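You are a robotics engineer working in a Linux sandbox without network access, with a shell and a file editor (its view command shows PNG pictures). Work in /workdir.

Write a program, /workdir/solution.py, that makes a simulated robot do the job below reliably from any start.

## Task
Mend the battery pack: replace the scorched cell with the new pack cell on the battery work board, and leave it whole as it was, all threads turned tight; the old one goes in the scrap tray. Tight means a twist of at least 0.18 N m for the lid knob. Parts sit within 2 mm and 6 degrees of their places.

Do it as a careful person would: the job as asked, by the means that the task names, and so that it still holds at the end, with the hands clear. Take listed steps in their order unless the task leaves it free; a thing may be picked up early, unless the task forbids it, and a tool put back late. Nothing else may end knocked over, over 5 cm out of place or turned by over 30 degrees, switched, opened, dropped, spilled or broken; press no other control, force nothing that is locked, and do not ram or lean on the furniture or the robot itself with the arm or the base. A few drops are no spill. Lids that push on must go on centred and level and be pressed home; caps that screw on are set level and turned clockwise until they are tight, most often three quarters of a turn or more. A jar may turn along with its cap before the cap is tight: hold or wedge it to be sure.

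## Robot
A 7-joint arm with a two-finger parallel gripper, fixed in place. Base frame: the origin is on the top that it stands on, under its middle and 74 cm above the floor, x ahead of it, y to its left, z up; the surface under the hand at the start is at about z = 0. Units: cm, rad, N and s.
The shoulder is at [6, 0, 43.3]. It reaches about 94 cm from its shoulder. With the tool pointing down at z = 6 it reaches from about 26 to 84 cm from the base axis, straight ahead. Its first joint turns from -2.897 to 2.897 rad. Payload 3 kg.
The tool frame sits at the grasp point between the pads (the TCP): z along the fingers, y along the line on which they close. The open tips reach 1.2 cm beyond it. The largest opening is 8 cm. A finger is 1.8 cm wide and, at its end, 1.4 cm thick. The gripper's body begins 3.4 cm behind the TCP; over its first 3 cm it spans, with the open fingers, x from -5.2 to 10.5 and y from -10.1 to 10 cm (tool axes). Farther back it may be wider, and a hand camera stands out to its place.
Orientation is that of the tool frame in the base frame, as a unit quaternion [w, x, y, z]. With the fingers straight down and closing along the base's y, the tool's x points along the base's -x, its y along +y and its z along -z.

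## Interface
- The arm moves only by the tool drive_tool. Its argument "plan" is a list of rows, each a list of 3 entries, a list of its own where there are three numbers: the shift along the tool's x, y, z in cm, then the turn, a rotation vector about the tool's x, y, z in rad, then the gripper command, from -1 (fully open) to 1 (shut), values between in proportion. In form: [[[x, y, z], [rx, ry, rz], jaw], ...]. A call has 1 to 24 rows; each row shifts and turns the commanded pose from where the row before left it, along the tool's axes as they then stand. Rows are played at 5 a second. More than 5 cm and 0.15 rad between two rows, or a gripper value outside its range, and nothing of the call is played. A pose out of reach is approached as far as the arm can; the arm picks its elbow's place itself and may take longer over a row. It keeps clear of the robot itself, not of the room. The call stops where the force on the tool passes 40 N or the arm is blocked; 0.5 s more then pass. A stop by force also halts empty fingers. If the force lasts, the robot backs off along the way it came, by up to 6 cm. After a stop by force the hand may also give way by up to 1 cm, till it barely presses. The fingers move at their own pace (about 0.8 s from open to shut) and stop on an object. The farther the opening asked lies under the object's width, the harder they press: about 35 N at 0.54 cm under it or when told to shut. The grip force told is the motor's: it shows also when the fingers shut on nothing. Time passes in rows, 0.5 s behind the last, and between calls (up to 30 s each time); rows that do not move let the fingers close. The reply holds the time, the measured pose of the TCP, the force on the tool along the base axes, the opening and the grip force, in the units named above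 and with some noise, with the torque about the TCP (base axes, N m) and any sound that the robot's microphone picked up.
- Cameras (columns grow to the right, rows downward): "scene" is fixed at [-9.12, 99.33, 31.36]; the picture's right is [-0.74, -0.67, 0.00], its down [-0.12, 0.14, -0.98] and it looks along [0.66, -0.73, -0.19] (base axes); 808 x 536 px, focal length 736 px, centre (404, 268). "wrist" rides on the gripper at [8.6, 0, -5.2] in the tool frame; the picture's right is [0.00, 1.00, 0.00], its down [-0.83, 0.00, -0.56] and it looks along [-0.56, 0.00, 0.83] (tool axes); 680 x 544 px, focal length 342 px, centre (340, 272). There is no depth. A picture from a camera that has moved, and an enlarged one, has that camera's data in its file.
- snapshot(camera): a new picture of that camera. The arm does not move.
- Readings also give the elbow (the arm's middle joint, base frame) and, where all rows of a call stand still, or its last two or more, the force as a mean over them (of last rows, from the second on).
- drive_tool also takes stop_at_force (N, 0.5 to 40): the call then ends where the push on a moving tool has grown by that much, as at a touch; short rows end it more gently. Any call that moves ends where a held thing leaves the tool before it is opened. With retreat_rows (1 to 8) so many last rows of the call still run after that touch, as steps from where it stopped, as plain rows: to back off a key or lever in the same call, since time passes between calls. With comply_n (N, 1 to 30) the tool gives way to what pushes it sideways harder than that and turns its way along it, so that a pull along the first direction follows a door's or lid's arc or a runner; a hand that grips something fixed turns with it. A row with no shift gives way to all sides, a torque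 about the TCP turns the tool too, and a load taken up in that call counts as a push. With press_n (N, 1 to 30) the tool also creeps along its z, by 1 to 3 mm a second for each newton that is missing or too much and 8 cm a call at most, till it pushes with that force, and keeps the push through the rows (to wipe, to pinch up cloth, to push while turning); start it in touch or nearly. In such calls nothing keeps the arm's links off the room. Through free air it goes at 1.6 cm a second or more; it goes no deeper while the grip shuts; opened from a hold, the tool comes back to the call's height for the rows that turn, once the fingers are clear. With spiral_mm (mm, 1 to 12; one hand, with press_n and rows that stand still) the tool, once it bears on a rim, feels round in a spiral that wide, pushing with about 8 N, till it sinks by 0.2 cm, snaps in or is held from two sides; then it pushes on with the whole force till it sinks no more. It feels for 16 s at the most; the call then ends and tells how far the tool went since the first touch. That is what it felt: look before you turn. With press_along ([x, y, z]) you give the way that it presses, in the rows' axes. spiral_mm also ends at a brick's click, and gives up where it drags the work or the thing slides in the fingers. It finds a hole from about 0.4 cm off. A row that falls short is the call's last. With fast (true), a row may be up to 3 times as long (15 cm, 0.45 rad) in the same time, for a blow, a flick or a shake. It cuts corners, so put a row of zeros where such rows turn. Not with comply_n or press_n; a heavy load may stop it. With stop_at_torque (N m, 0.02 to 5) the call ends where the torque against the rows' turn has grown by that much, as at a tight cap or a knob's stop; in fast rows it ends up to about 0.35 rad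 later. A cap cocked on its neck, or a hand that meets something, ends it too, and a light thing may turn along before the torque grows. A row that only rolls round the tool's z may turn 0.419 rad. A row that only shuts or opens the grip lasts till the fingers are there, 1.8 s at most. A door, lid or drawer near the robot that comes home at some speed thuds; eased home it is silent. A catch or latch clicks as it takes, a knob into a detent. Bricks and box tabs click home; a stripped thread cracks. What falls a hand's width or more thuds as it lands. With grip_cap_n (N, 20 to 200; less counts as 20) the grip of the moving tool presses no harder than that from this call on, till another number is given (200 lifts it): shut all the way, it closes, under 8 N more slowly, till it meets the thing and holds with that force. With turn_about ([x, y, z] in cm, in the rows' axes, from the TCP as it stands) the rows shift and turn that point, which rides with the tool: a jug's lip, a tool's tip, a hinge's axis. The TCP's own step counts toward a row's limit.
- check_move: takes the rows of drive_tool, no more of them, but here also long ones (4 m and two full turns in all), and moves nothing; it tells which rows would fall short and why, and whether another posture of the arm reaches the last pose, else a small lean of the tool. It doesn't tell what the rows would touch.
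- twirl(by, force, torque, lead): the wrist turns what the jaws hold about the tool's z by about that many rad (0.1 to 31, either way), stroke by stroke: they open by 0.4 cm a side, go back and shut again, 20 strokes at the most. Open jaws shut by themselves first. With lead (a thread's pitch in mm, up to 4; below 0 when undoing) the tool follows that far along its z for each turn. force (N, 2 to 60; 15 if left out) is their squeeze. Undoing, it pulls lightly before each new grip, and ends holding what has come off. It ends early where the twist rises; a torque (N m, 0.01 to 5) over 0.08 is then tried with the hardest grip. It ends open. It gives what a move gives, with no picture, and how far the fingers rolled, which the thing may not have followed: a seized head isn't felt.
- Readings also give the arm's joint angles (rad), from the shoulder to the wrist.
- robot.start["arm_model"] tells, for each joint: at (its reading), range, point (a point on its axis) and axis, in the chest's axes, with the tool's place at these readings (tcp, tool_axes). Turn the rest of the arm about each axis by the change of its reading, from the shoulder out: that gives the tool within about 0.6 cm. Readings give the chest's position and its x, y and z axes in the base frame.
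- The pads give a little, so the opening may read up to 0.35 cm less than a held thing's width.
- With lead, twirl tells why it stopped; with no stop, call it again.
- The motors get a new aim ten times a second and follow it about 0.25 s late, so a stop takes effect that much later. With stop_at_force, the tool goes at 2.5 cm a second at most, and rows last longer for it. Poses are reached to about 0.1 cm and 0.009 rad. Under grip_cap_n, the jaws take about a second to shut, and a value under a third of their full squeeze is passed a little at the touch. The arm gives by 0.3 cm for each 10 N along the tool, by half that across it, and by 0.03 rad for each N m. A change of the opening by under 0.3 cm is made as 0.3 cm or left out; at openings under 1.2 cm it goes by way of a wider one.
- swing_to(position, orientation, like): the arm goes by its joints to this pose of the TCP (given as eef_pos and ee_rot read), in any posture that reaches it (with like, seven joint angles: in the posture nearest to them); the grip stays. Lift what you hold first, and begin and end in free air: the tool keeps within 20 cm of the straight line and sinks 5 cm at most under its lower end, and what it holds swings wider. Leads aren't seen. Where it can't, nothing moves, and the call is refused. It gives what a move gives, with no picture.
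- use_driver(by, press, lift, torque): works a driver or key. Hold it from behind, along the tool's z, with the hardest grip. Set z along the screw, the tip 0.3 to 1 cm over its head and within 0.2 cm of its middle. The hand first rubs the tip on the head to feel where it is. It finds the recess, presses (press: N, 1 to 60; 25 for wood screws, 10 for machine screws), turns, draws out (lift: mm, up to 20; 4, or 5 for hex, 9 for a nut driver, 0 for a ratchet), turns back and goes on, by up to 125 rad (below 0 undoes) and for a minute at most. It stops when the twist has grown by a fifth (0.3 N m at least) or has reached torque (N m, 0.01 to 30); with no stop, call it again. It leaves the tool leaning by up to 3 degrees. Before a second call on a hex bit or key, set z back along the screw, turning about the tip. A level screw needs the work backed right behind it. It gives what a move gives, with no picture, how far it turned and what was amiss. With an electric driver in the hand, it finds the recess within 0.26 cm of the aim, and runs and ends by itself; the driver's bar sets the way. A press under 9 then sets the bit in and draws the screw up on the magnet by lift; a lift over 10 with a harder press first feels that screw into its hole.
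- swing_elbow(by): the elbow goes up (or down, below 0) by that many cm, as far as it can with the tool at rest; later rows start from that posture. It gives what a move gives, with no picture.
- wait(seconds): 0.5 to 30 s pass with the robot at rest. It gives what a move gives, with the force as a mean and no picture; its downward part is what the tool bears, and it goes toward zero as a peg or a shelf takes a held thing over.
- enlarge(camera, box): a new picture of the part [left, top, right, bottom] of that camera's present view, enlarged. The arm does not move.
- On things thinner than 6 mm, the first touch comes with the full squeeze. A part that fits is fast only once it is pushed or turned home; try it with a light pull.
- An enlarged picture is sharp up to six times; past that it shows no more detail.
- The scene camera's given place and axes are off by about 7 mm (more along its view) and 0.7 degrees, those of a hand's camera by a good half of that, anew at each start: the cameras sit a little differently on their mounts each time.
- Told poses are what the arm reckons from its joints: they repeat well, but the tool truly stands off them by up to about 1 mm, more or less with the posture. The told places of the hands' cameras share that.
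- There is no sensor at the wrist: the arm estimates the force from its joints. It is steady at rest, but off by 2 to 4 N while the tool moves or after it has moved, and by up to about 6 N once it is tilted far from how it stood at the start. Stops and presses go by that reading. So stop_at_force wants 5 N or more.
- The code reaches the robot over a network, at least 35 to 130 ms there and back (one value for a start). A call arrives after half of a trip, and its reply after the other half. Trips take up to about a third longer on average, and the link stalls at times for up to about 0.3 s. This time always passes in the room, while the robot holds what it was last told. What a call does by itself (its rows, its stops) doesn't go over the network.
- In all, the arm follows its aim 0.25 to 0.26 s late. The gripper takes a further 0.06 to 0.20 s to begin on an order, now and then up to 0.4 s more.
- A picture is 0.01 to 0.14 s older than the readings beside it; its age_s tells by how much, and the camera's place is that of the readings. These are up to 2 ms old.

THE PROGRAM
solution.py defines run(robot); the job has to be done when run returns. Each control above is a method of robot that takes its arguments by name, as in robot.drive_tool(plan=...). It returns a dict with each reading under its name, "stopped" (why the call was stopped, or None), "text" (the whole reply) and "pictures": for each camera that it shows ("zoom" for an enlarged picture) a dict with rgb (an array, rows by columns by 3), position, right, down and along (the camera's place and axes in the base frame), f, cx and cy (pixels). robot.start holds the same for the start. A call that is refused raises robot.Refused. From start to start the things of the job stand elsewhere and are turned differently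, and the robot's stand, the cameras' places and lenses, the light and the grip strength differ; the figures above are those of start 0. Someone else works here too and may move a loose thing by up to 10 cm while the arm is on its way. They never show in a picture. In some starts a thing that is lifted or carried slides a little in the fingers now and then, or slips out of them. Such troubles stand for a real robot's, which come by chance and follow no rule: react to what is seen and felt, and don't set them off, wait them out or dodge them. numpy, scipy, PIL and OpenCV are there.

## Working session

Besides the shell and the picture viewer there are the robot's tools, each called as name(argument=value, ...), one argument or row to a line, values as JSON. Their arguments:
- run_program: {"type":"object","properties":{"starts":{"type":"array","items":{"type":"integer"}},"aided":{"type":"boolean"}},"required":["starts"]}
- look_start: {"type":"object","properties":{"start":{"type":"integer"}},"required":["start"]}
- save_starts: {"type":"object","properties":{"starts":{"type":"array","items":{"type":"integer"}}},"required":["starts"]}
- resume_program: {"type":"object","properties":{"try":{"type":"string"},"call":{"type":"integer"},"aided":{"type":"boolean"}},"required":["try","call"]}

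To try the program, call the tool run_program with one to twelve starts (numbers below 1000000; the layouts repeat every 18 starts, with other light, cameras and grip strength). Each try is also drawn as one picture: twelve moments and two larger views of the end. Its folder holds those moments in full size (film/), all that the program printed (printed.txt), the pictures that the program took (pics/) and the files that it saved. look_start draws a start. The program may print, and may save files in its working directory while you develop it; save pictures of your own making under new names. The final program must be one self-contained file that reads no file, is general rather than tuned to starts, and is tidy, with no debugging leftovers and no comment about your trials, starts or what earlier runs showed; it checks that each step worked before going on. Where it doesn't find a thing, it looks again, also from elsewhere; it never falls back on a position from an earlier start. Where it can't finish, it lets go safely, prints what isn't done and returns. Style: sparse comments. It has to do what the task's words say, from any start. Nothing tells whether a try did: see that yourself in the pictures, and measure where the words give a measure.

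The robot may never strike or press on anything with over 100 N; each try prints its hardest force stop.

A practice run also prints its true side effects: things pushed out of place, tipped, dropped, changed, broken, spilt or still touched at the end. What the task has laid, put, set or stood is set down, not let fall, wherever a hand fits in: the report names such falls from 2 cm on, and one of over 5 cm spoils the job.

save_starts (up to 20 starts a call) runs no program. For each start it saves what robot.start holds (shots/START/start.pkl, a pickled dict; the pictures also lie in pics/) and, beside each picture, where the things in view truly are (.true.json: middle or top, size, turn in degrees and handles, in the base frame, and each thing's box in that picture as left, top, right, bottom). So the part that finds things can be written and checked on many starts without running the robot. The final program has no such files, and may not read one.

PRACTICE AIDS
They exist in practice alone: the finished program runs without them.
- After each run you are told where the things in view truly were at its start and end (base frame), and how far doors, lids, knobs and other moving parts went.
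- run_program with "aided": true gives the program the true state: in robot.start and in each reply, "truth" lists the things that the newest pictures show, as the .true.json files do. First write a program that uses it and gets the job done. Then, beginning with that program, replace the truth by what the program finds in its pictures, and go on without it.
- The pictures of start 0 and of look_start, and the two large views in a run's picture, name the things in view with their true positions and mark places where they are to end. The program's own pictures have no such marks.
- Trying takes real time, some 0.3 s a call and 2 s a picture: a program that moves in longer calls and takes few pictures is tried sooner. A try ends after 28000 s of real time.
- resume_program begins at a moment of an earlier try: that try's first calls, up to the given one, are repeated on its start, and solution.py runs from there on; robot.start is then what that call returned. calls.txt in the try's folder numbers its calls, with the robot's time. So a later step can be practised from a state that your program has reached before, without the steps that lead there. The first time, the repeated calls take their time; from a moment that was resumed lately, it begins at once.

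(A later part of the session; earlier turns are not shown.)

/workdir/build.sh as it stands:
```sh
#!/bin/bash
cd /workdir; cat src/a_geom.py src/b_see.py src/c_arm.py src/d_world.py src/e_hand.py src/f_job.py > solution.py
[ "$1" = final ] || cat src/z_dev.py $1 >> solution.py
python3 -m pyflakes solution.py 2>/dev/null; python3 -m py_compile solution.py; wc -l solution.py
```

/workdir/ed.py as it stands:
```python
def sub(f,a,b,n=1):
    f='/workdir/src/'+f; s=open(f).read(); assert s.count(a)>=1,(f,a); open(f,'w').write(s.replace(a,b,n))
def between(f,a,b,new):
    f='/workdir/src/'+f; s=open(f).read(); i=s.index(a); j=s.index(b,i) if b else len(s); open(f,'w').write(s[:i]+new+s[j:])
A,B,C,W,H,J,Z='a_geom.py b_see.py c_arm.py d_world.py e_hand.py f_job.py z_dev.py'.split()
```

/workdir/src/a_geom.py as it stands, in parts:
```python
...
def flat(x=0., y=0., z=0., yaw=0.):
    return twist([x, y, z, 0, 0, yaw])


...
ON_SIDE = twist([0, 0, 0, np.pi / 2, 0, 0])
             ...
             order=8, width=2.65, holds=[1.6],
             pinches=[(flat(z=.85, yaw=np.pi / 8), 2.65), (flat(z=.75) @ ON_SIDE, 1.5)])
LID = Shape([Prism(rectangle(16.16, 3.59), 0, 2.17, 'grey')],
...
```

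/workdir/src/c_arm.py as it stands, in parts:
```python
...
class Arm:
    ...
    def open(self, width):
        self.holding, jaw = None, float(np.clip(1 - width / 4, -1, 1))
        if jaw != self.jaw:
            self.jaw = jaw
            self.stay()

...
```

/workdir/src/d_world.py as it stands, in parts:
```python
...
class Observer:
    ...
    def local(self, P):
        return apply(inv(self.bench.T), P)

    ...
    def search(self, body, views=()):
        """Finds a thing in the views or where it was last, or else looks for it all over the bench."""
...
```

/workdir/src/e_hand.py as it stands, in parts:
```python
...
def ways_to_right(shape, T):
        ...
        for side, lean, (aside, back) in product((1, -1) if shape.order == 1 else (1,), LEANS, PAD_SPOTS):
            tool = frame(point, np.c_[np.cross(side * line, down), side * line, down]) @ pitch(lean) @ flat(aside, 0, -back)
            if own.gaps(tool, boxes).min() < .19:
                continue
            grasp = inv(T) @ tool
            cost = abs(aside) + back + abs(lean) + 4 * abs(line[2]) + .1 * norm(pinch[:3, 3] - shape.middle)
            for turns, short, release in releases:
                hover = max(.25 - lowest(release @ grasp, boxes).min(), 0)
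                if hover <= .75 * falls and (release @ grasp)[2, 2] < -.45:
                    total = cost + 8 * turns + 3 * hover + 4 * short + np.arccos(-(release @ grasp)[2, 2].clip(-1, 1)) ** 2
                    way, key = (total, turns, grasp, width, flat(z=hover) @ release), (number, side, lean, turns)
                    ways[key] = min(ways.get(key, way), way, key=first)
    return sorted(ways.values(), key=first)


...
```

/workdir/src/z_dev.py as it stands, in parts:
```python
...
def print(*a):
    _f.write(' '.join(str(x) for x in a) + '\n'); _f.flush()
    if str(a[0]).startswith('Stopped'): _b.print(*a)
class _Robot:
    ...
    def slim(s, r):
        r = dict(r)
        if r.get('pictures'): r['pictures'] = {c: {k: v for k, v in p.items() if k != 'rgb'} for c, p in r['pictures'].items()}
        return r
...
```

```bash
cd /workdir && cat t15.py; sed -i 's/hover <= .75 \* falls/hover <= 1.6 * falls/' src/e_hand.py; python3 t15.py; cat old/x2.py 2>/dev/null | head -40 || head -40 x2.py
```

```text
from dv import *
g=lib('a_geom','b_see','c_arm','d_world','e_hand'); globals().update({k:v for k,v in g.items() if not k.startswith('__')})
for name,sh,T in (('knob side',KNOB,pitch(np.pi/2)@flat(yaw=np.pi/8)),('knob inv',KNOB,pitch(np.pi)),('knob up',KNOB,np.eye(4)),('cell lie',CELL,pitch(np.pi/2)),('cell inv',CELL,pitch(np.pi)),('old lie',OLD_CELL,pitch(np.pi/2)),('lid side',LID,ON_SIDE),('lid inv',LID,pitch(np.pi)),('lid end',LID,pitch(np.pi/2)),('pcb inv',CONTACT,pitch(np.pi)),('pcb tilt',CONTACT,pitch(.5))):
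    t=time.time(); w=ways_to_right(sh,T); print(name,len(w),round(time.time()-t,1))
    for c,turns,grasp,width,rel in w[:2]:
        a=(sh.standing(T,0)@grasp); b=rel@grasp
        L=lambda a: round(np.degrees(np.arctan2(a[2,0],-a[2,2])))
        print('    ',round(c,1),turns,width,'pick lean',L(a),'z',a[2,3].round(2),'place lean',L(b),'z',b[2,3].round(2),'hover',apply(rel,sh.corners)[:,2].min().round(2),'tilt',round(np.degrees(tilt(rel))),grasp[:3,3].round(2))
knob side 66 0.2
     3.2 0 2.65 pick lean 45 z 1.78 place lean -30 z 1.75 hover 0.14 tilt 15 [-0.46  0.19  1.35]
     3.4 0 2.65 pick lean -30 z 1.87 place lean 45 z 1.86 hover 0.0 tilt 15 [-0.54  0.22  1.59]
knob inv 8 0.1
     17.2 2 2.65 pick lean 0 z 1.49 place lean 0 z 1.49 hover 0.0 tilt 180 [ 0.32  0.13 -0.02]
     17.2 2 2.65 pick lean 0 z 1.49 place lean 0 z 1.49 hover 0.0 tilt 180 [ 0.13  0.32 -0.02]
knob up 72 0.1
     0.7 0 2.65 pick lean 0 z 1.55 place lean 0 z 1.55 hover 0.0 tilt 0 [0.   0.   1.55]
     0.7 0 2.65 pick lean 0 z 1.55 place lean 0 z 1.55 hover 0.0 tilt 0 [0.   0.   1.55]
cell lie 118 0.2
     2.8 0 1.76 pick lean 45 z 1.77 place lean -45 z 5.17 hover 0.0 tilt 0 [-0.86  0.    5.17]
     2.8 0 1.76 pick lean -30 z 1.84 place lean 60 z 3.38 hover 0.0 tilt 0 [-0.93  0.    3.38]
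cell inv 240 0.6
     10.5 1 1.76 pick lean 60 z 3.38 place lean -30 z 1.84 hover 0.0 tilt 90 [-0.93  0.    3.12]
     10.5 1 1.76 pick lean 60 z 3.38 place lean -30 z 1.84 hover 0.0 tilt 90 [-0.66 -0.66  3.12]
old lie 108 0.3
     0.7 0 1.76 pick lean 0 z 1.61 place lean 0 z 1.61 hover 0.0 tilt 90 [-0.7   0.    3.25]
     0.7 0 6.5 pick lean 0 z 1.61 place lean 0 z 1.61 hover 0.0 tilt 90 [-0.7   0.    3.25]
lid side 84 0.4
     10.0 1 2.2 pick lean -30 z 2.14 place lean 60 z 8.28 hover 0.0 tilt 90 [0.2  0.35 1.1 ]
     10.0 1 2.2 pick lean -30 z 2.14 place lean 60 z 8.28 hover 0.0 tilt 90 [-0.2   0.35  1.1 ]
lid inv 84 0.3
     10.8 1 3.6 pick lean 30 z 2.0 place lean -60 z 8.21 hover 0.0 tilt 90 [-0.13  0.    0.17]
     10.8 1 3.6 pick lean -30 z 2.0 place lean 60 z 8.21 hover 0.0 tilt 90 [0.13 0.   0.17]
lid end 110 0.7
     2.1 0 3.6 pick lean 60 z 8.43 place lean -30 z 1.75 hover 0.04 tilt 0 [-0.35  0.    1.71]
     2.1 0 3.6 pick lean -60 z 8.43 place lean 30 z 1.75 hover 0.04 tilt 0 [-0.35  0.    1.71]
pcb inv 51 0.4
     16.7 2 2.55 pick lean 0 z 1.69 place lean 0 z 1.69 hover 0.0 tilt 180 [-0.    0.   -0.25]
     16.7 2 2.55 pick lean 0 z 1.69 place lean 0 z 1.69 hover 0.0 tilt 180 [-0.    0.   -0.25]
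pcb tilt 56 0.4
     1.1 0 2.55 pick lean 0 z 3.85 place lean -14 z 2.19 hover 0.0 tilt 15 [0.   0.   0.45]
     1.1 0 2.55 pick lean 0 z 3.85 place lean 14 z 2.19 hover 0.0 tilt 15 [0.   0.   0.45]
```

```bash
cd /workdir && python3 - <<'E'
from ed import *
sub(A,"pinches=[(flat(z=.85, yaw=np.pi / 8), 2.65), (flat(z=.75) @ ON_SIDE, 1.5)])","pinches=[*((flat(z=z, yaw=np.pi / 8), 2.65) for z in (.85, .68)), (flat(z=.75) @ ON_SIDE, 1.5)])")
E
python3 t15.py | head -9; ls old; sed -n 1,40p x2.py
```

```text
knob side 84 0.2
     3.2 0 2.65 pick lean 45 z 1.78 place lean -30 z 1.75 hover 0.14 tilt 15 [-0.46  0.19  1.35]
     3.4 0 2.65 pick lean -30 z 1.87 place lean 45 z 1.86 hover 0.0 tilt 15 [-0.54  0.22  1.59]
knob inv 64 0.2
     11.4 1 2.65 pick lean -30 z 1.72 place lean 45 z 1.81 hover 0.0 tilt 105 [ 0.12  0.05 -0.25]
     11.4 1 2.65 pick lean -30 z 1.72 place lean 45 z 1.81 hover 0.0 tilt 105 [ 0.05  0.12 -0.25]
knob up 104 0.2
     0.7 0 2.65 pick lean 0 z 1.55 place lean 0 z 1.55 hover 0.0 tilt 0 [0.   0.   1.55]
     0.7 0 2.65 pick lean 0 z 1.55 place lean 0 z 1.55 hover 0.0 tilt 0 [0.   0.   1.55]
d_job_009.py
src_009
src_013
x2_solution.py

def _zoom(job):
    arm = job.arm; v = arm.look()
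    uv = v.project(apply(v.tool @ job.grip, job.held.shape.corners))
    lo, hi = np.maximum(uv.min(0) - 25, 0), np.minimum(uv.max(0) + 25, [680, 544])
    r = job.robot.enlarge(camera='wrist', box=[int(lo[0]), int(lo[1]), int(hi[0]), int(hi[1])])
    print('ZOOM', job.robot.n, job.held.name, lo, hi, list(r.keys()), {k: (x.shape if k == 'rgb' else x) for k, x in r['pictures']['zoom'].items()}, 'grip', job.grip.tolist())

def _drop(job, rng, clearance):
    arm, body = job.arm, job.held
    _zoom(job)
    arm.rise(clearance, step=.6)
    z = max(arm.aim[2, 3], (13.2 if body.shape.order < 9 else 18.5) + .8 * (body.shape is not KNOB))
    arm.rise(z - arm.aim[2, 3], step=2)
    _zoom(job)
    a = rng.uniform(-np.pi, 0.3); d = rng.uniform(4, 13)
    here = job.local(arm.aim[:3, 3]); here[:2] = np.clip(here[:2], [-9, -3], [9, 3])
    p = apply(job.bench.T, [here[0] + (d + 5) * np.cos(a), max(here[1] + (d + 5) * np.sin(a), -17), z])
    poses = glide(arm.aim, frame(p, arm.aim[:3, :3]), 2.5)
    rows, aim = [], arm.aim
    for i, T in enumerate(poses):
        st = untwist(inv(aim) @ T); aim = T
        rows.append([st[:3].tolist(), st[3:].tolist(), 1. if i < len(poses) - 5 else float(1 - (arm.opening + .9) / 4)])
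    arm.reply = job.robot.drive_tool(plan=rows); arm.aim = arm.reading; arm.holding = None; job.held = None; arm.jaw = 0.
    body.T = None
    arm.open(8); arm.rise(22 - arm.aim[2, 3], step=2)
    job.view_of(p, 27, heading(arm.aim))
    ts = [t for t in job.robot.truth if t['name'] == {'lid': 'pack lid', 'new cell': 'pack cell'}.get(body.name, body.name) or body.name == 'new cell' and t['name'].startswith('new')]
    known = [b.middle for b in job.things() if b.shape is body.shape]
    ts = [t for t in ts if all(norm(np.array(t['centre']) - k) > 1 for k in known)]
    print('DROP', job.robot.n, body.name, job.local(p).round(1), [(job.local(t['centre']).round(1), t) for t in ts])
    if not ts: return
    t = min(ts, key=lambda t: norm(np.array(t['centre']) - p)); c = np.array(t['centre'])
    if c[2] < -5: return
    y0 = heading(arm.aim)
    for turn in (0, 2.1, -2.1):
        job.view_of(c, 18, y0 + turn); print('VIEW', job.robot.n, body.name)
    body.T = flat(*c) @ flat(*-body.shape.middle)
    v = View(job.robot.rec[-1][2]['pictures']['wrist'] | {'rgb': np.zeros((544, 680, 3))}, arm.camera)
    u = v.project(c); h = 55 if body.shape.order > 1 else 130
```

```bash
cd /workdir && cat > x4.py <<'E'

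_P = .55
_ga = _Robot.__getattr__
def _ga2(s, name):
    call = _ga(s, name)
    if name != 'drive_tool': return call
    if 'rng' not in s.__dict__:
        s.rng, s.count, s.seen, s.cur = np.random.default_rng(int(s.start['pictures']['wrist']['rgb'].sum()) + _SEED), None, set(), None
    def drive(plan, **k):
        job = s.job
        if job.held is not s.cur:
            s.cur, s.count = job.held, None
            if job.held is not None:
                key = (job.held.name, job.slot is None)
                if key not in s.seen and s.rng.random() < _P: s.count = int(s.rng.integers(7, 42))
                s.seen.add(key)
        if s.count is None or k or s.count >= len(plan):
            if s.count is not None and not k: s.count -= len(plan)
            return call(plan=plan, **k)
        n, s.count = s.count, None
        jaw = float(1 - (job.arm.opening + .8) / 4)
        rows = (plan + [[[0, 0, 0], [0, 0, 0], 1.]] * 4)[:n + 4][:24]
        s.r.drive_tool(plan=[r if i < len(rows) - 4 else [r[0], r[1], jaw] for i, r in enumerate(rows)])
        r = dict(s.r.drive_tool(plan=[[[0, 0, 0], [0, 0, 0], 1.]]))
        print('INJECT', job.held.name, 'back' if job.slot is not None else 'off', 'at', job.local(r['eef_pos']).round(1), r['grip_width'])
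        r['stopped'] = 'stopped in row 1: the held thing left the tool'; r['text'] += '\n' + r['stopped']
        s.n += 1; s.rec.append((name, dict(plan=plan), s.slim(r)))
        return r
    return drive
_Robot.__getattr__ = _ga2
_SEED = 0
E
./build.sh x4.py
```

```text
1734 solution.py
```

run_program(
  starts=[0,1,2,4,6,11,12,13,14,17],
  aided=true,
)

```text
start 0: the program ran to its end; ended at 696 s after 472 calls; force stops 0; side effects: none; picture: runs/015_start0/film.png
truly, at the start (base frame, cm): pack cell middle [47.3, 38.8, 5.4], turned 180.0 degrees; pack cell middle [45.2, 38.8, 5.4], turned 180.0 degrees; pack cell middle [43.0, 38.8, 5.4], turned 180.0 degrees; pack cell middle [66.1, 41.4, 4.7], turned 138.0 degrees; pack cell middle [38.7, 38.8, 5.4], turned 180.0 degrees; pack lid middle [43.0, 38.8, 9.6], turned 180.0 degrees; lid knob middle [49.8, 38.8, 11.4], turned 180.0 degrees; lid knob middle [36.2, 38.8, 11.4], turned 180.0 degrees; scorched cell middle [40.9, 38.8, 5.4], turned 180.0 degrees; scrap top [22.5, 38.0, 1.8], turned 180.0 degrees; scrap tray middle [22.5, 38.0, 2.5], turned 180.0 degrees; cell case middle [43.0, 38.8, 6.4], turned 180.0 degrees; battery work board middle [43.0, 33.8, 1.6], turned -180.0 degrees
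truly, at the end (base frame, cm): pack cell middle [47.3, 38.8, 5.5], turned -180.0 degrees; pack cell middle [45.2, 38.8, 5.5], turned -180.0 degrees; pack cell middle [43.0, 38.8, 5.5], turned -179.0 degrees; pack cell middle [40.9, 38.8, 5.5], turned 154.0 degrees; pack cell middle [38.8, 38.8, 5.5], turned -180.0 degrees; pack lid middle [43.0, 38.8, 9.6], turned -180.0 degrees; lid knob middle [53.0, 50.6, 0.8], turned -90.0 degrees; lid knob middle [36.9, 51.6, 0.8], turned -90.0 degrees; scorched cell middle [22.6, 37.8, 5.1], turned -179.0 degrees; scrap top [22.5, 38.0, 1.8], turned 180.0 degrees; cell case middle [43.0, 38.8, 6.4], turned -180.0 degrees; battery work board middle [43.0, 33.8, 1.6], turned -180.0 degrees; scrap tray middle [22.5, 38.0, 2.5], turned 180.0 degrees; battery pack leaflet middle [46.7, 11.2, 13.3], turned 176.0 degrees
Stopped: repeated attempts failed. Not done: put back the lid; screw on the first lid knob; screw on the second lid knob; tighten the second lid knob; tighten the first lid knob

start 1: the program ran to its end; ended at 749 s after 498 calls; force stops 0; side effects: none; picture: runs/015_start1/film.png
truly, at the start (base frame, cm): pack cell middle [61.2, 6.3, 5.4], turned 45.0 degrees; pack cell middle [62.7, 7.8, 5.4], turned 45.0 degrees; pack cell middle [64.2, 9.4, 5.4], turned 45.0 degrees; pack cell middle [48.7, -5.8, 4.7], turned 165.0 degrees; pack cell middle [67.2, 12.4, 5.4], turned 45.0 degrees; pack lid middle [64.2, 9.4, 9.6], turned 45.0 degrees; lid knob middle [59.4, 4.5, 11.4], turned 45.0 degrees; lid knob middle [69.0, 14.2, 11.4], turned 45.0 degrees; scorched cell middle [65.7, 10.9, 5.4], turned 45.0 degrees; scrap top [78.1, 24.4, 1.8], turned 45.0 degrees; battery pack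 leaflet middle [42.5, 27.1, 13.3], turned 42.0 degrees; battery work board middle [60.7, 12.9, 1.6], turned 45.0 degrees
truly, at the end (base frame, cm): pack cell middle [61.1, 6.3, 5.5], turned 45.0 degrees; pack cell middle [62.7, 7.8, 5.5], turned 45.0 degrees; pack cell middle [64.2, 9.3, 5.5], turned 45.0 degrees; pack cell middle [48.7, -5.8, 4.7], turned 165.0 degrees; pack cell middle [67.3, 12.3, 5.5], turned 45.0 degrees; contact board middle [63.5, -12.6, 0.8], turned 45.0 degrees; pack lid middle [78.4, -9.5, 1.1], turned 39.0 degrees; lid knob middle [66.3, -1.3, 0.8], turned 90.0 degrees; lid knob middle [76.1, 7.2, 0.8], turned 90.0 degrees; scorched cell middle [65.7, 10.8, 5.5], turned 54.0 degrees; scrap top [78.1, 24.4, 1.8], turned 45.0 degrees; cell case middle [64.2, 9.3, 6.4], turned 45.0 degrees; scrap tray middle [78.1, 24.4, 2.5], turned 45.0 degrees; battery work board middle [60.7, 12.9, 1.6], turned 45.0 degrees; battery pack leaflet middle [42.5, 27.1, 13.3], turned 42.0 degrees
Stopped: repeated attempts failed. Not done: put the scorched cell in the tray; put the new cell in; put back the contact board; put back the lid; screw on the first lid knob; screw on the second lid knob; tighten the second lid knob; tighten the first lid knob

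start 2: the program ran to its end; ended at 341 s after 212 calls; force stops 0; side effects: none; picture: runs/015_start2/film.png
truly, at the start (base frame, cm): pack cell middle [64.7, 9.9, 5.4], turned 45.0 degrees; pack cell middle [66.2, 11.4, 5.4], turned 45.0 degrees; pack cell middle [67.7, 12.9, 5.4], turned 45.0 degrees; pack cell middle [64.8, -1.8, 3.3], turned -103.0 degrees; pack cell middle [70.8, 15.9, 5.4], turned 45.0 degrees; pack lid middle [67.7, 12.9, 9.6], turned 45.0 degrees; lid knob middle [62.9, 8.1, 11.4], turned 45.0 degrees; lid knob middle [72.5, 17.7, 11.4], turned 45.0 degrees; scorched cell middle [69.3, 14.4, 5.4], turned 45.0 degrees; scrap top [79.9, 22.8, 1.8], turned -44.0 degrees; battery pack leaflet middle [48.3, 31.6, 13.3], turned 46.0 degrees; cell case middle [67.7, 12.9, 6.4], turned 45.0 degrees; battery work board middle [64.2, 16.4, 1.6], turned 45.0 degrees
truly, at the end (base frame, cm): pack cell middle [64.7, 9.8, 5.5], turned 45.0 degrees; pack cell middle [66.2, 11.4, 5.5], turned 45.0 degrees; pack cell middle [67.7, 12.9, 5.5], turned 45.0 degrees; pack cell middle [64.8, -1.8, 3.3], turned -103.0 degrees; pack cell middle [70.8, 15.9, 5.5], turned 45.0 degrees; pack lid middle [67.6, -14.1, 1.1], turned 45.0 degrees; lid knob middle [74.9, 1.5, 0.8], turned 90.0 degrees; lid knob middle [78.3, 8.8, 0.8], turned 67.0 degrees; scorched cell middle [69.2, 14.4, 5.5], turned 46.0 degrees; scrap top [79.9, 22.8, 1.8], turned -44.0 degrees; grey work t-shirt middle [24.5, -36.1, 4.4], its own corners (two of the hem, then the upper outer ends) [[31.7, -42.2, 0.3], [22.4, -36.7, 0.2], [39.3, -32.7, 1.2], [25.1, -45.2, 0.1]], the middle of its top edge [18.9, -26.1, 0.5], 12% lying open
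Stopped: a place cannot be looked at. Not done: take off the contact board; tell which cell is scorched; put the scorched cell in the tray; put the new cell in; put back the contact board; put back the lid; screw on the first lid knob; screw on the second lid knob; tighten the second lid knob; tighten the first lid knob

start 4: the program ran to its end; ended at 708 s after 436 calls; force stops 0; side effects: none; picture: runs/015_start4/film.png
truly, at the start (base frame, cm): pack cell middle [61.2, 6.3, 5.4], turned 45.0 degrees; pack cell middle [62.7, 7.8, 5.4], turned 45.0 degrees; pack cell middle [64.2, 9.4, 5.4], turned 45.0 degrees; pack cell middle [66.3, -1.4, 3.3], turned -7.0 degrees; pack cell middle [67.2, 12.4, 5.4], turned 45.0 degrees; pack lid middle [64.2, 9.4, 9.6], turned 45.0 degrees; lid knob middle [59.4, 4.5, 11.4], turned 45.0 degrees; lid knob middle [69.0, 14.2, 11.4], turned 45.0 degrees; scorched cell middle [65.7, 10.9, 5.4], turned 45.0 degrees; scrap top [78.1, 24.4, 1.8], turned 45.0 degrees; grey work t-shirt middle [20.9, -39.6, 4.4], its own corners (two of the hem, then the upper outer ends) [[28.1, -45.7, 0.3], [18.9, -40.2, 0.2], [35.7, -36.2, 1.2], [21.6, -48.7, 0.1]], the middle of its top edge [15.4, -29.6, 0.5], 12% lying open
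truly, at the end (base frame, cm): pack cell middle [61.2, 6.3, 5.5], turned 45.0 degrees; pack cell middle [62.7, 7.9, 5.5], turned 45.0 degrees; pack cell middle [64.2, 9.4, 5.5], turned 46.0 degrees; pack cell middle [65.7, 10.9, 5.5], turned -62.0 degrees; pack cell middle [67.2, 12.4, 5.5], turned 45.0 degrees; contact board middle [69.6, 5.5, 0.9], turned 51.0 degrees; pack lid middle [66.6, -15.5, 1.1], turned 45.0 degrees; lid knob middle [60.0, -10.5, 0.8], turned 135.0 degrees; lid knob middle [75.3, 4.1, 1.4], turned -141.0 degrees; scorched cell middle [78.2, 24.3, 5.1], turned 45.0 degrees; scrap top [78.1, 24.4, 1.8], turned 45.0 degrees; cell case middle [64.2, 9.4, 6.4], turned 45.0 degrees; battery work board middle [60.7, 12.9, 1.6], turned 45.0 degrees; scrap tray middle [78.1, 24.4, 2.5], turned 45.0 degrees; battery pack leaflet middle [43.0, 26.8, 13.3], turned 46.0 degrees
Stopped: repeated attempts failed. Not done: put back the contact board; put back the lid; screw on the first lid knob; screw on the second lid knob; tighten the second lid knob; tighten the first lid knob

start 6: the program ran to its end; ended at 1079 s after 676 calls; force stops 0; side effects: none; picture: runs/015_start6/film.png
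truly, at the start (base frame, cm): pack cell middle [50.6, 16.9, 5.4], turned 45.0 degrees; pack cell middle [52.1, 18.4, 5.4], turned 45.0 degrees; pack cell middle [53.6, 19.9, 5.4], turned 45.0 degrees; pack cell middle [54.5, 30.3, 4.7], turned -109.0 degrees; pack cell middle [56.6, 23.0, 5.4], turned 45.0 degrees; pack lid middle [53.6, 19.9, 9.6], turned 45.0 degrees; lid knob middle [48.8, 15.1, 11.4], turned 45.0 degrees; lid knob middle [58.4, 24.7, 11.4], turned 45.0 degrees; scorched cell middle [55.1, 21.5, 5.4], turned 45.0 degrees; scrap top [67.5, 35.0, 1.8], turned 45.0 degrees; battery pack leaflet middle [34.1, 40.1, 13.3], turned 40.0 degrees; battery work board middle [50.1, 23.5, 1.6], turned 45.0 degrees; cell case middle [53.6, 19.9, 6.4], turned 45.0 degrees
truly, at the end (base frame, cm): pack cell middle [50.6, 16.9, 5.5], turned 45.0 degrees; pack cell middle [52.1, 18.4, 5.5], turned 46.0 degrees; pack cell middle [53.6, 19.9, 5.5], turned 46.0 degrees; pack cell middle [55.1, 21.5, 5.5], turned -149.0 degrees; pack cell middle [56.6, 23.0, 5.5], turned 46.0 degrees; contact board middle [52.3, -3.6, 0.8], turned -179.0 degrees; pack lid middle [71.7, 11.0, 1.1], turned 45.0 degrees; lid knob middle [53.7, 5.2, 0.8], turned 34.0 degrees; lid knob middle [66.5, 17.5, 0.8], turned 48.0 degrees; scorched cell middle [67.4, 35.1, 5.1], turned 46.0 degrees; scrap top [67.5, 35.0, 1.8], turned 45.0 degrees; cell case middle [53.6, 20.0, 6.4], turned 45.0 degrees; battery work board middle [50.1, 23.5, 1.6], turned 45.0 degrees
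Stopped: repeated attempts failed. Not done: put back the contact board; put back the lid; screw on the first lid knob; screw on the second lid knob; tighten the second lid knob; tighten the first lid knob

start 11: the program ran to its end; ended at 1132 s after 787 calls; force stops 0; side effects: none; picture: runs/015_start11/film.png
truly, at the start (base frame, cm): pack cell middle [61.2, 13.4, 5.4], turned 45.0 degrees; pack cell middle [62.7, 14.9, 5.4], turned 45.0 degrees; pack cell middle [64.2, 16.4, 5.4], turned 45.0 degrees; pack cell middle [45.3, -2.1, 4.7], turned -101.0 degrees; pack cell middle [67.2, 19.5, 5.4], turned 45.0 degrees; pack lid middle [64.2, 16.4, 9.6], turned 45.0 degrees; lid knob middle [59.4, 11.6, 11.4], turned 45.0 degrees; lid knob middle [69.0, 21.2, 11.4], turned 45.0 degrees; scorched cell middle [65.7, 17.9, 5.4], turned 45.0 degrees; scrap top [78.1, 31.5, 1.8], turned 45.0 degrees; battery pack leaflet middle [43.4, 34.3, 13.3], turned 40.0 degrees; battery work board middle [60.7, 20.0, 1.6], turned 45.0 degrees; cell case middle [64.2, 16.4, 6.4], turned 45.0 degrees
truly, at the end (base frame, cm): pack cell middle [61.1, 13.3, 5.5], turned 50.0 degrees; pack cell middle [62.7, 14.9, 5.5], turned 47.0 degrees; pack cell middle [64.2, 16.4, 5.4], turned 46.0 degrees; pack cell middle [65.7, 17.9, 5.4], turned 162.0 degrees; pack cell middle [67.2, 19.4, 5.4], turned 44.0 degrees; pack lid middle [64.1, 16.4, 9.6], turned 44.0 degrees; lid knob middle [69.0, 21.2, 11.4], turned 147.0 degrees; lid knob middle [59.3, 11.6, 11.5], turned 136.0 degrees; scorched cell middle [75.4, 28.8, 5.1], turned 91.0 degrees; scrap top [78.1, 31.5, 1.8], turned 45.0 degrees; cell case middle [64.2, 16.4, 6.4], turned 45.0 degrees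; battery work board middle [60.7, 20.0, 1.6], turned 45.0 degrees; scrap tray middle [78.1, 31.5, 2.5], turned 45.0 degrees; battery pack leaflet middle [43.4, 34.3, 13.3], turned 40.0 degrees

start 12: the program ran to its end; ended at 1076 s after 747 calls; force stops 0; side effects: none; picture: runs/015_start12/film.png
truly, at the start (base frame, cm): pack cell middle [61.2, 6.3, 5.4], turned 45.0 degrees; pack cell middle [54.9, -0.6, 4.7], turned 101.0 degrees; pack lid middle [64.2, 9.4, 9.6], turned 45.0 degrees; lid knob middle [59.4, 4.5, 11.4], turned 45.0 degrees; lid knob middle [69.0, 14.2, 11.4], turned 45.0 degrees; scrap top [78.1, 24.4, 1.8], turned 45.0 degrees; battery pack leaflet middle [45.0, 29.8, 13.3], turned 47.0 degrees
truly, at the end (base frame, cm): pack cell middle [61.2, 6.4, 5.5], turned 40.0 degrees; pack cell middle [62.7, 7.9, 5.5], turned 44.0 degrees; pack cell middle [64.2, 9.4, 5.4], turned 43.0 degrees; pack cell middle [65.8, 10.9, 5.4], turned 125.0 degrees; pack cell middle [67.3, 12.4, 5.4], turned 40.0 degrees; pack lid middle [64.1, 9.3, 9.6], turned 44.0 degrees; lid knob middle [59.4, 4.6, 11.4], turned -178.0 degrees; lid knob middle [69.1, 14.1, 11.4], turned -159.0 degrees; scorched cell middle [78.1, 24.7, 5.1], turned 46.0 degrees; scrap top [78.1, 24.4, 1.8], turned 45.0 degrees; cell case middle [64.2, 9.4, 6.4], turned 45.0 degrees; battery work board middle [60.7, 12.9, 1.6], turned 45.0 degrees; scrap tray middle [78.1, 24.4, 2.5], turned 45.0 degrees; battery pack leaflet middle [45.0, 29.8, 13.3], turned 47.0 degrees

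start 13: the program ran to its end; ended at 756 s after 491 calls; force stops 0; side effects: none; picture: runs/015_start13/film.png
truly, at the start (base frame, cm): pack cell middle [57.6, 16.9, 5.4], turned 45.0 degrees; pack cell middle [59.1, 18.4, 5.4], turned 45.0 degrees; pack cell middle [60.7, 20.0, 5.4], turned 45.0 degrees; pack cell middle [40.9, 5.0, 4.7], turned -21.0 degrees; pack cell middle [63.7, 23.0, 5.4], turned 45.0 degrees; pack lid middle [60.7, 20.0, 9.6], turned 45.0 degrees; lid knob middle [55.9, 15.2, 11.4], turned 45.0 degrees; lid knob middle [65.5, 24.8, 11.4], turned 45.0 degrees; scorched cell middle [62.2, 21.5, 5.4], turned 45.0 degrees; scrap top [74.6, 35.0, 1.8], turned 45.0 degrees
truly, at the end (base frame, cm): pack cell middle [57.6, 16.9, 5.5], turned 45.0 degrees; pack cell middle [59.1, 18.4, 5.5], turned 45.0 degrees; pack cell middle [60.6, 19.9, 5.5], turned 45.0 degrees; pack cell middle [62.2, 21.4, 5.5], turned -112.0 degrees; pack cell middle [63.7, 22.9, 5.5], turned 45.0 degrees; pack lid middle [60.6, 20.0, 9.6], turned 45.0 degrees; lid knob middle [55.8, 15.1, 11.5], turned -39.0 degrees; lid knob middle [73.5, 17.0, 0.8], turned 45.0 degrees; scorched cell middle [72.0, 32.0, 5.1], turned 90.0 degrees; scrap top [74.6, 35.0, 1.8], turned 45.0 degrees; cell case middle [60.6, 19.9, 6.4], turned 45.0 degrees; battery work board middle [57.1, 23.5, 1.6], turned 45.0 degrees; battery pack leaflet middle [41.1, 39.8, 13.3], turned 45.0 degrees; scrap tray middle [74.6, 35.0, 2.5], turned 45.0 degrees
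Stopped: a lid knob does not come off. Not done: screw on the first lid knob; screw on the second lid knob; tighten the second lid knob; tighten the first lid knob

start 14: the program ran to its end; ended at 1460 s after 880 calls; force stops 0; side effects: none; picture: runs/015_start14/film.png
truly, at the start (base frame, cm): pack cell middle [54.1, 6.3, 5.4], turned 45.0 degrees; pack cell middle [55.6, 7.8, 5.4], turned 45.0 degrees; pack cell middle [57.1, 9.4, 5.4], turned 45.0 degrees; pack cell middle [46.3, -6.3, 4.7], turned -125.0 degrees; pack cell middle [60.2, 12.4, 5.4], turned 45.0 degrees; pack lid middle [57.1, 9.4, 9.6], turned 45.0 degrees; lid knob middle [52.3, 4.5, 11.4], turned 45.0 degrees; lid knob middle [61.9, 14.2, 11.4], turned 45.0 degrees; scorched cell middle [58.6, 10.9, 5.4], turned 45.0 degrees; scrap top [71.1, 24.4, 1.8], turned 45.0 degrees; battery pack leaflet middle [35.2, 27.8, 13.3], turned 38.0 degrees; battery work board middle [53.6, 12.9, 1.6], turned 45.0 degrees; cell case middle [57.1, 9.4, 6.4], turned 45.0 degrees
truly, at the end (base frame, cm): pack cell middle [54.1, 6.2, 5.5], turned 46.0 degrees; pack cell middle [55.6, 7.7, 5.5], turned 46.0 degrees; pack cell middle [57.1, 9.3, 5.5], turned 49.0 degrees; pack cell middle [58.6, 10.8, 5.5], turned -109.0 degrees; pack cell middle [60.2, 12.4, 5.5], turned 43.0 degrees; pack lid middle [57.1, 9.3, 9.6], turned 45.0 degrees; lid knob middle [52.3, 4.5, 11.6], turned -21.0 degrees; lid knob middle [70.1, 6.6, 1.4], turned 179.0 degrees; scorched cell middle [71.0, 24.3, 5.1], turned 45.0 degrees; scrap top [71.1, 24.4, 1.8], turned 45.0 degrees; cell case middle [57.1, 9.3, 6.4], turned 45.0 degrees; scrap tray middle [71.1, 24.4, 2.5], turned 45.0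 degrees; battery work board middle [53.6, 12.9, 1.6], turned 45.0 degrees; battery pack leaflet middle [35.2, 27.8, 13.3], turned 38.0 degrees
Stopped: repeated attempts failed. Not done: screw on the second lid knob; tighten the second lid knob; tighten the first lid knob

start 17: the program ran to its end; ended at 994 s after 713 calls; force stops 0; side effects: none; picture: runs/015_start17/film.png
truly, at the start (base frame, cm): pack cell middle [61.2, 6.3, 5.4], turned 45.0 degrees; pack cell middle [62.7, 7.8, 5.4], turned 45.0 degrees; pack cell middle [64.2, 9.4, 5.4], turned 45.0 degrees; pack cell middle [53.4, -4.9, 4.7], turned 30.0 degrees; pack cell middle [67.2, 12.4, 5.4], turned 45.0 degrees; pack lid middle [64.2, 9.4, 9.6], turned 45.0 degrees; lid knob middle [59.4, 4.5, 11.4], turned 45.0 degrees; lid knob middle [69.0, 14.2, 11.4], turned 45.0 degrees; scorched cell middle [65.7, 10.9, 5.4], turned 45.0 degrees; scrap top [78.1, 24.4, 1.8], turned 45.0 degrees
truly, at the end (base frame, cm): pack cell middle [61.2, 6.3, 5.5], turned 44.0 degrees; pack cell middle [62.7, 7.8, 5.5], turned 45.0 degrees; pack cell middle [64.2, 9.3, 5.4], turned 45.0 degrees; pack cell middle [65.7, 10.9, 5.4], turned 33.0 degrees; pack cell middle [67.2, 12.4, 5.4], turned 45.0 degrees; pack lid middle [64.2, 9.4, 9.6], turned 44.0 degrees; lid knob middle [59.3, 4.6, 11.4], turned -173.0 degrees; lid knob middle [69.0, 14.1, 11.4], turned 81.0 degrees; scorched cell middle [78.3, 24.3, 5.1], turned 20.0 degrees; scrap top [78.1, 24.4, 1.8], turned 45.0 degrees; cell case middle [64.2, 9.3, 6.4], turned 45.0 degrees; battery work board middle [60.7, 12.9, 1.6], turned 45.0 degrees; scrap tray middle [78.1, 24.4, 2.5], turned 45.0 degrees; battery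 pack leaflet middle [43.9, 28.2, 13.3], turned 50.0 degrees
```

```bash
cd /workdir; cat > ev.py <<'E'
import sys,re
run=sys.argv[1]; pat=sys.argv[2] if len(sys.argv)>2 else r'INJECT|left the tool|<< (search|take|sits|rearrange|lower_on|set_down|comes_off|screw_on|tighten)|Stopped|Traceback|Error'
n=0; last=None
L=open(f'/workdir/runs/{run}/log.txt').read().split('\n')
for i,l in enumerate(L):
    m=re.match(r'#(\d+)',l)
    if m: n=int(m.group(1))
    if re.search(pat,l):
        l=re.sub(r' +',' ',l.replace('np.float64','').replace('array','')).replace('[ ','[').replace('<< ','').replace(' ]',']')
        l=re.sub(r' cpu [\d.]+','',l)
        if l.startswith('#'): l='REAL SLIP '+l[:50]
        if l.startswith('search') and L[i+1].startswith('TRUTH'):
            nm=[k for k in('knob','pack lid','contact','scorched','pack cell','tray') if k.split()[-1] in l]
            ts=re.findall(r"\('([^']*)', array\(\[([^\]]*)\]\), (\w+)\)",L[i+1])
            l+='  T: '+'; '.join(re.sub(r' +','',p)+'/'+t for a,p,t in ts if nm and nm[0] in a and not(a=='pack cell' and re.sub(r' +','',p).endswith(('5.5','5.4'))))
        print(n,l[:170])
E
for s in 0 1 2; do echo "== $s"; python3 ev.py 015_start$s | awk '/INJECT|REAL/{f=1} f' | grep -v "take.*True\|set_down.*True\|comes_off" | head -40; done
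```

```text
== 0
293 INJECT lid back at [-0. 0. 14.] 0.0
309 search lid [-0.36 3.75 3.2 -146.14 90.]  T: -0.,-0.1,9.6/0
313 rearrange lid False [-0.36 3.75 3.2 -146.14 90.]
327 search lid [-0.62 3.26 3.26 48.75 88.17]  T: -0.,-0.1,9.6/0
331 rearrange lid False [-0.62 3.26 3.26 48.75 88.17]
345 search lid [-0.27 -0.69 9.89 5.67 87.89]  T: -0.,-0.1,9.6/0
349 rearrange lid False [-0.27 -0.69 9.89 5.67 87.89]
362 search lid [-0.08 -0.64 10.01 0.52 79.53]  T: -0.,-0.1,9.6/0
368 rearrange lid False [-0.08 -0.64 10.01 0.52 79.53]
381 search lid [-0.05 -0.6 10.01 0.85 78.63]  T: -0.,-0.1,9.6/0
385 rearrange lid False [-0.05 -0.6 10.01 0.85 78.63]
399 search lid [-0.06 -0.62 10.05 0.48 79.08]  T: -0.,-0.1,9.6/0
404 rearrange lid False [-0.06 -0.62 10.05 0.48 79.08]
418 search lid [-0.03 -0.62 10.02 0.17 79.]  T: -0.,-0.1,9.6/0
422 rearrange lid False [-0.03 -0.62 10.02 0.17 79.]
435 search lid [-0.04 -0.62 10.06 0.94 78.93]  T: -0.,-0.1,9.6/0
440 rearrange lid False [-0.04 -0.62 10.06 0.94 78.93]
453 search lid [-0.02 -0.63 10.05 0.58 78.9]  T: -0.,-0.1,9.6/0
457 rearrange lid False [-0.02 -0.63 10.05 0.58 78.9]
470 search lid [0.05 -0.6 10.03 0.68 78.95]  T: -0.,-0.1,9.6/0
470 Stopped: repeated attempts failed. Not done: put back the lid; screw on the first lid knob; screw on the second lid knob; tighten the second lid knob; tighten the first l
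== 1
143 INJECT lid off at [-2.9 -17.1 12.] 0.0
159 search lid [-3.26 -23.44 0. -5.6 0.]  T: -3.2,-23.3,1.1/0
207 INJECT scorched cell back at [2.1 0.1 15.3] 0.0
223 search scorched cell [4.09 -2.8 5.12 -0.01 90.48]  T: 2.1,0.,5.5/0
247 search scorched cell [-5.44 3.07 2.31 179.96 90.]  T: 2.1,0.,5.5/0
247 take scorched cell False [-5.44 3.07 2.31 179.96 90.]
247 rearrange scorched cell True [-5.44 3.07 2.31 179.96 90.]
251 rearrange scorched cell False [-5.44 3.07 2.31 179.96 90.]
259 search scorched cell [-5.19 3.7 3.66 -179.9 89.9]  T: 2.1,0.,5.5/0
283 search scorched cell [-5.49 -3.1 2.31 179.99 90.]  T: 2.1,0.,5.5/0
283 take scorched cell False [-5.49 -3.1 2.31 179.99 90.]
283 rearrange scorched cell True [-5.49 -3.1 2.31 179.99 90.]
287 rearrange scorched cell False [-5.49 -3.1 2.31 179.99 90.]
331 search scorched cell [10.02 3.31 -0.92 77.15 55.72]  T: 2.1,0.,5.5/0
336 rearrange scorched cell False [10.02 3.31 -0.92 77.15 55.72]
350 search scorched cell [-0.49 2.57 1.84 138.55 38.44]  T: 2.1,0.,5.5/0
354 rearrange scorched cell False [-0.49 2.57 1.84 138.55 38.44]
386 search scorched cell [-9.56 -1.47 3.51 -90.13 89.78]  T: 2.1,0.,5.5/0
458 search scorched cell [8.98 1.83 3.46 87.07 122.42]  T: 2.1,0.,5.5/0
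458 take scorched cell False [8.98 1.83 3.46 87.07 122.42]
458 rearrange scorched cell True [8.98 1.83 3.46 87.07 122.42]
463 rearrange scorched cell False [8.98 1.83 3.46 87.07 122.42]
476 search scorched cell [8.92 2.05 2.85 87.51 119.58]  T: 2.1,0.,5.5/0
481 rearrange scorched cell False [8.92 2.05 2.85 87.51 119.58]
495 search scorched cell [5.28 -2.4 2.31 0.1 90.]  T: 2.1,0.,5.5/0
495 Stopped: repeated attempts failed. Not done: put the scorched cell in the tray; put the new cell in; put back the contact board; put back the lid; screw on the first lid 
== 2
117 INJECT second lid knob off at [4.1 -12.8 14.3] 0.0
134 search second lid knob [4.6 -10.37 0. 22.53 0.]  T: -3.,-13.1,0.8/0; 4.6,-10.4,0.8/0
211 Stopped: a place cannot be looked at. Not done: take off the contact board; tell which cell is scorched; put the scorched cell in the tray; put the new cell in; put back 
```

```bash
cd /workdir && for s in 4 6 11 12 13 14 17; do echo "== $s"; python3 ev.py 015_start$s | awk '/INJECT|REAL/{f=1} f' | grep -v "take.*True\|set_down.*True\|comes_off.*True\|lower_on.*True\|sits.*True\|tighten.*True\|screw_on.*True" | cut -c1-130| head -34; done
```

```text
== 4
109 INJECT second lid knob off at [7.9 -10.9 14.3] 0.0
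126 search second lid knob [4.16 -10.88 1.28 -95.62 90.]  T: -17.,-11.,0.8/0; 4.1,-11.5,1.4/90
253 INJECT contact board back at [-0.1 -0. 14.1] 0.0
270 search contact board [1.07 -6.55 1.55 -174.25 175.9]  T: 1.1,-6.5,0.9/176
274 rearrange contact board False [1.07 -6.55 1.55 -174.25 175.9]
288 search contact board [1.03 -6.53 1.6 -174.23 175.83]  T: 1.1,-6.5,0.9/176
294 rearrange contact board False [1.03 -6.53 1.6 -174.23 175.83]
308 search contact board [1.03 -6.53 1.59 -174.22 175.99]  T: 1.1,-6.5,0.9/176
313 rearrange contact board False [1.03 -6.53 1.59 -174.22 175.99]
327 search contact board [1.03 -6.54 1.59 -174.19 175.95]  T: 1.1,-6.5,0.9/176
333 rearrange contact board False [1.03 -6.54 1.59 -174.19 175.95]
347 search contact board [1.04 -6.53 1.58 -174.17 176.01]  T: 1.1,-6.5,0.9/176
353 rearrange contact board False [1.04 -6.53 1.58 -174.17 176.01]
367 search contact board [1.03 -6.54 1.57 -174.21 175.99]  T: 1.1,-6.5,0.9/176
373 rearrange contact board False [1.03 -6.54 1.57 -174.21 175.99]
381 search contact board [1.03 -6.53 1.61 -174.24 176.02]  T: 1.1,-6.5,0.9/176
387 rearrange contact board False [1.03 -6.53 1.61 -174.24 176.02]
394 search contact board [1.03 -6.53 1.57 -174.26 176.03]  T: 1.1,-6.5,0.9/176
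400 rearrange contact board False [1.03 -6.53 1.57 -174.26 176.03]
413 search contact board [1.04 -6.53 1.57 -174.18 176.01]  T: 1.1,-6.5,0.9/176
419 rearrange contact board False [1.04 -6.53 1.57 -174.18 176.01]
433 search contact board [1.03 -6.54 1.57 -174.18 175.97]  T: 1.1,-6.5,0.9/176
433 Stopped: repeated attempts failed. Not done: put back the contact board; put back the lid; screw on the first lid knob; screw 
== 6
66 INJECT first lid knob off at [-7. -2.1 14.3] 0.0
82 search first lid knob [-6.8 0.07 11.12 -33.37 0.46]  T: -6.7,0.1,11.8/0; 6.8,-0.,11.4/0
161 INJECT lid off at [0. 0. 13.7] 0.0
176 search lid [0.01 -0.54 10.17 2.97 76.47]  T: 0.1,0.1,9.6/0
196 search lid [-0.42 -0.56 10.04 3.3 78.25]  T: 0.1,0.1,9.6/0
196 take lid False [-0.42 -0.56 10.04 3.3 78.25]
196 rearrange lid True [-0.42 -0.56 10.04 3.3 78.25]
214 search lid [0. -0.57 10.02 1.95 78.71]  T: 0.1,0.1,9.6/0
214 take lid False [0. -0.57 10.02 1.95 78.71]
214 rearrange lid True [0. -0.57 10.02 1.95 78.71]
214 rearrange lid False [0. -0.57 10.02 1.95 78.71]
227 search lid [-0.45 -0.59 10.05 2.71 78.58]  T: 0.1,0.1,9.6/0
245 search lid [-0.04 -0.49 10.06 2.93 79.02]  T: -0.,0.1,9.6/0
245 take lid False [-0.04 -0.49 10.06 2.93 79.02]
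245 rearrange lid True [-0.04 -0.49 10.06 2.93 79.02]
245 rearrange lid False [-0.04 -0.49 10.06 2.93 79.02]
252 search lid [-0.48 -0.47 10.04 2.43 78.58]  T: -0.,0.1,9.6/0
252 rearrange lid False [-0.48 -0.47 10.04 2.43 78.58]
265 search lid [-0.03 -0.49 10.05 2.44 78.52]  T: -0.,0.1,9.6/0
284 search lid [0.05 0.1 8.52 0.31 0.48]  T: -0.,0.1,9.6/0
284 take lid False [0.05 0.1 8.52 0.31 0.48]
284 rearrange lid True [0.05 0.1 8.52 0.31 0.48]
407 INJECT contact board back at [0. 0.1 14.1] 0.0
423 search contact board [1.03 -10.87 1.44 -158.59 180.]  T: -0.9,-11.5,0.8/177
448 rearrange contact board True [-18.89 -14.1 1.44 -44.78 180.]
475 rearrange contact board True [-18.76 -14.08 1.44 135.34 180.]
503 rearrange contact board True [-18.87 -14.13 1.44 -44.77 180.]
532 rearrange contact board True [-18.79 -14.11 1.44 135.3 180.]
560 rearrange contact board True [-18.82 -14.05 1.44 -44.93 180.]
588 rearrange contact board True [-18.75 -14.12 1.44 135.27 180.]
616 rearrange contact board True [-18.8 -14.15 1.44 -44.04 180.]
644 rearrange contact board True [-18.87 -14.11 1.44 135.56 180.]
672 rearrange contact board True [-19.1 -14.15 1.44 -44. 180.]
672 Stopped: repeated attempts failed. Not done: put back the contact board; put back the lid; screw on the first lid knob; screw 
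== 11
166 INJECT contact board off at [-17.5 -10.6 14.1] 0.0
182 search contact board [-11.16 -7.25 0. -0.08 0.]  T: -11.1,-7.3,0.8/0
246 search new cell [-26.48 0.3 1.4 -24.12 0.]  T: -26.4,0.2,4.7/0
246 take new cell False [-26.48 0.3 1.4 -24.12 0.]
246 rearrange new cell True [-26.48 0.3 1.4 -24.12 0.]
307 rearrange contact board True [-16.01 -11.97 0. -135.4 0.]
355 INJECT lid back at [0.1 -0. 14.2] 0.0
372 search lid [0.77 -12.41 0. -8.23 0.]  T: 0.8,-12.4,1.1/0
427 search first lid knob [4.16 -12.93 0. 33.78 0.]  T: -3.7,-11.8,0.8/0; 4.2,-13.,0.8/0
427 take first lid knob False [4.16 -12.93 0. 33.78 0.]
427 screw_on first lid knob False [4.16 -12.93 0. 33.78 0.]
518 search second lid knob [-3.78 -11.78 0. 52.25 0.]  T: -3.7,-11.8,0.8/0; -6.7,-0.,11.5/0
518 take second lid knob False [-3.78 -11.78 0. 52.25 0.]
518 screw_on second lid knob False [-3.78 -11.78 0. 52.25 0.]
543 INJECT second lid knob back at [6.9 -0. 12.7] 2.64
560 search second lid knob [6.82 -0.01 11.1 10.53 0.62]  T: 6.8,-0.,11.8/0; -6.7,-0.,11.5/0
== 12
157 INJECT contact board off at [-6.4 -3.4 15.3] 0.0
174 search contact board [-0.08 0.02 8.78 0.13 0.3]  T: -0.1,0.,9.5/0
284 INJECT contact board back at [-16.7 -9. 14.1] 0.0
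300 search contact board [-21.13 -10.36 0. 8.64 0.]  T: -21.2,-10.5,0.8/0
359 search lid [3.34 -14.99 0. -0.19 0.]  T: 3.3,-15.1,1.1/0
359 take lid False [3.34 -14.99 0. -0.19 0.]
424 INJECT first lid knob back at [-6.8 -0. 12.7] 2.67
440 search first lid knob [-6.75 0.01 11.18 45.73 0.99]  T: -6.8,-0.,11.8/0; 8.,-11.1,0.8/0
535 INJECT second lid knob back at [6.7 -0. 13.2] 2.63
546 search second lid knob [6.81 0.03 11.16 56.97 0.61]  T: -6.9,-0.1,11.5/0; 6.7,-0.,11.8/0
== 13
60 INJECT first lid knob off at [-8.1 -5.8 14.2] 0.0
77 search first lid knob [-7.68 -8.33 1.47 -62.87 180.]  T: -7.7,-8.3,0.8/180; 6.8,0.1,11.4/0
223 REAL SLIP #223 335.9 drive 20 [-24.65 3.49 15.] w-0.30 e [-2
242 search new cell [-24.59 3.33 1.4 -5.09 0.]  T: -24.6,3.3,4.7/0
293 REAL SLIP #293 429.2 drive 4 [-19.9 -12.22 2.89] w0.83 e [0.
309 search contact board [-19.95 -12.34 0.01 45.19 0.59]  T: -20.,-12.4,0.8/0
400 search first lid knob [-15.75 -7.69 0. -11.27 0.]  T: -7.7,-8.3,0.8/180; 7.,-11.2,0.8/0
400 take first lid knob False [-15.75 -7.69 0. -11.27 0.]
400 rearrange first lid knob True [-15.75 -7.69 0. -11.27 0.]
400 screw_on first lid knob False [-15.75 -7.69 0. -11.27 0.]
424 INJECT first lid knob back at [-6.8 0.1 13.2] 1.01
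440 search first lid knob [-6.83 0. 10.25 -36.51 0.99]  T: -6.9,-0.,11.5/180; 7.,-11.2,0.8/0
488 Stopped: a lid knob does not come off. Not done: screw on the first lid knob; screw on the second lid knob; tighten the second
== 14
58 INJECT first lid knob off at [-7.5 -5. 14.2] 0.0
74 search first lid knob [-7.83 -8.39 1.47 -95.95 180.]  T: -7.9,-8.4,0.8/180; 6.7,-0.1,11.4/0
110 INJECT second lid knob off at [7.1 -7.5 14.2] 0.0
127 search second lid knob [7.08 -6.44 2.09 -90.09 129.72]  T: -7.9,-8.4,0.8/180; 7.1,-6.,1.6/130
259 INJECT contact board back at [-13.7 -13.6 14.2] 0.0
275 search contact board [-17.36 -17.66 0. -4.3 0.]  T: -17.4,-17.7,0.8/0
328 INJECT lid back at [0.1 -0. 13.1] 0.0
372 search lid [-0.07 -0.02 8.52 0.5 0.38]  T: -0.1,-0.1,9.6/0
445 search first lid knob [-7.86 -10.19 1.28 91.09 90.]  T: -7.9,-9.5,1.4/90; 7.1,-6.,1.6/130
445 rearrange first lid knob True [-7.86 -10.19 1.28 91.09 90.]
445 screw_on first lid knob False [-7.86 -10.19 1.28 91.09 90.]
469 rearrange first lid knob True [-13.56 -13.48 1.28 -45.72 90.]
469 screw_on first lid knob False [-13.56 -13.48 1.28 -45.72 90.]
487 search first lid knob [-13.67 -13.39 1.28 -44.87 90.]  T: -13.2,-14.,1.4/90; 7.1,-6.,1.6/130
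487 take first lid knob False [-13.67 -13.39 1.28 -44.87 90.]
487 rearrange first lid knob True [-13.67 -13.39 1.28 -44.87 90.]
487 screw_on first lid knob False [-13.67 -13.39 1.28 -44.87 90.]
507 search first lid knob [-13.66 -13.4 1.28 -45.11 90.]  T: -13.2,-14.,1.4/90; 7.1,-6.,1.6/130
507 take first lid knob False [-13.66 -13.4 1.28 -45.11 90.]
507 rearrange first lid knob True [-13.66 -13.4 1.28 -45.11 90.]
507 screw_on first lid knob False [-13.66 -13.4 1.28 -45.11 90.]
532 rearrange first lid knob True [-13.09 -14.33 0. 75.59 0.]
532 screw_on first lid knob False [-13.09 -14.33 0. 75.59 0.]
562 lower_on first lid knob False [-6.84 0.04 12.49 136.87 0.31]
660 search second lid knob [6.73 -11.66 1.28 44.83 90.]  T: -6.9,-0.1,11.6/0; 7.2,-11.2,1.4/90
660 rearrange second lid knob True [6.73 -11.66 1.28 44.83 90.]
660 screw_on second lid knob False [6.73 -11.66 1.28 44.83 90.]
683 search second lid knob [6.72 -11.64 1.28 44.34 90.]  T: -6.9,-0.1,11.6/0; 7.2,-11.2,1.4/90
683 take second lid knob False [6.72 -11.64 1.28 44.34 90.]
683 rearrange second lid knob True [6.72 -11.64 1.28 44.34 90.]
683 screw_on second lid knob False [6.72 -11.64 1.28 44.34 90.]
707 search second lid knob [6.73 -11.66 1.28 45.05 90.]  T: -6.9,-0.1,11.6/0; 7.2,-11.2,1.4/90
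707 take second lid knob False [6.73 -11.66 1.28 45.05 90.]
707 rearrange second lid knob True [6.73 -11.66 1.28 45.05 90.]
== 17
156 INJECT contact board off at [-19. -15. 12.] 0.0
173 search contact board [-18.99 -15.11 0. -44.93 0.]  T: -19.1,-15.,0.8/0
193 INJECT scorched cell back at [20.4 0.8 18.3] 0.0
210 search scorched cell [20.39 0.6 1.8 131.56 0.]  T: 20.4,0.6,5.1/0
259 INJECT new cell back at [2. 0.1 12.4] 0.0
281 search new cell [2.1 0.09 1.4 -45.07 0.]  T: 
310 search new cell [2.05 0.1 2.26 160.83 0.73]  T: 
310 take new cell False [2.05 0.1 2.26 160.83 0.73]
509 INJECT second lid knob back at [6.8 0. 12.6] 2.68
526 search second lid knob [6.75 0. 11.16 32.68 0.06]  T: -6.9,-0.,11.5/0; 6.7,-0.,11.8/0
```

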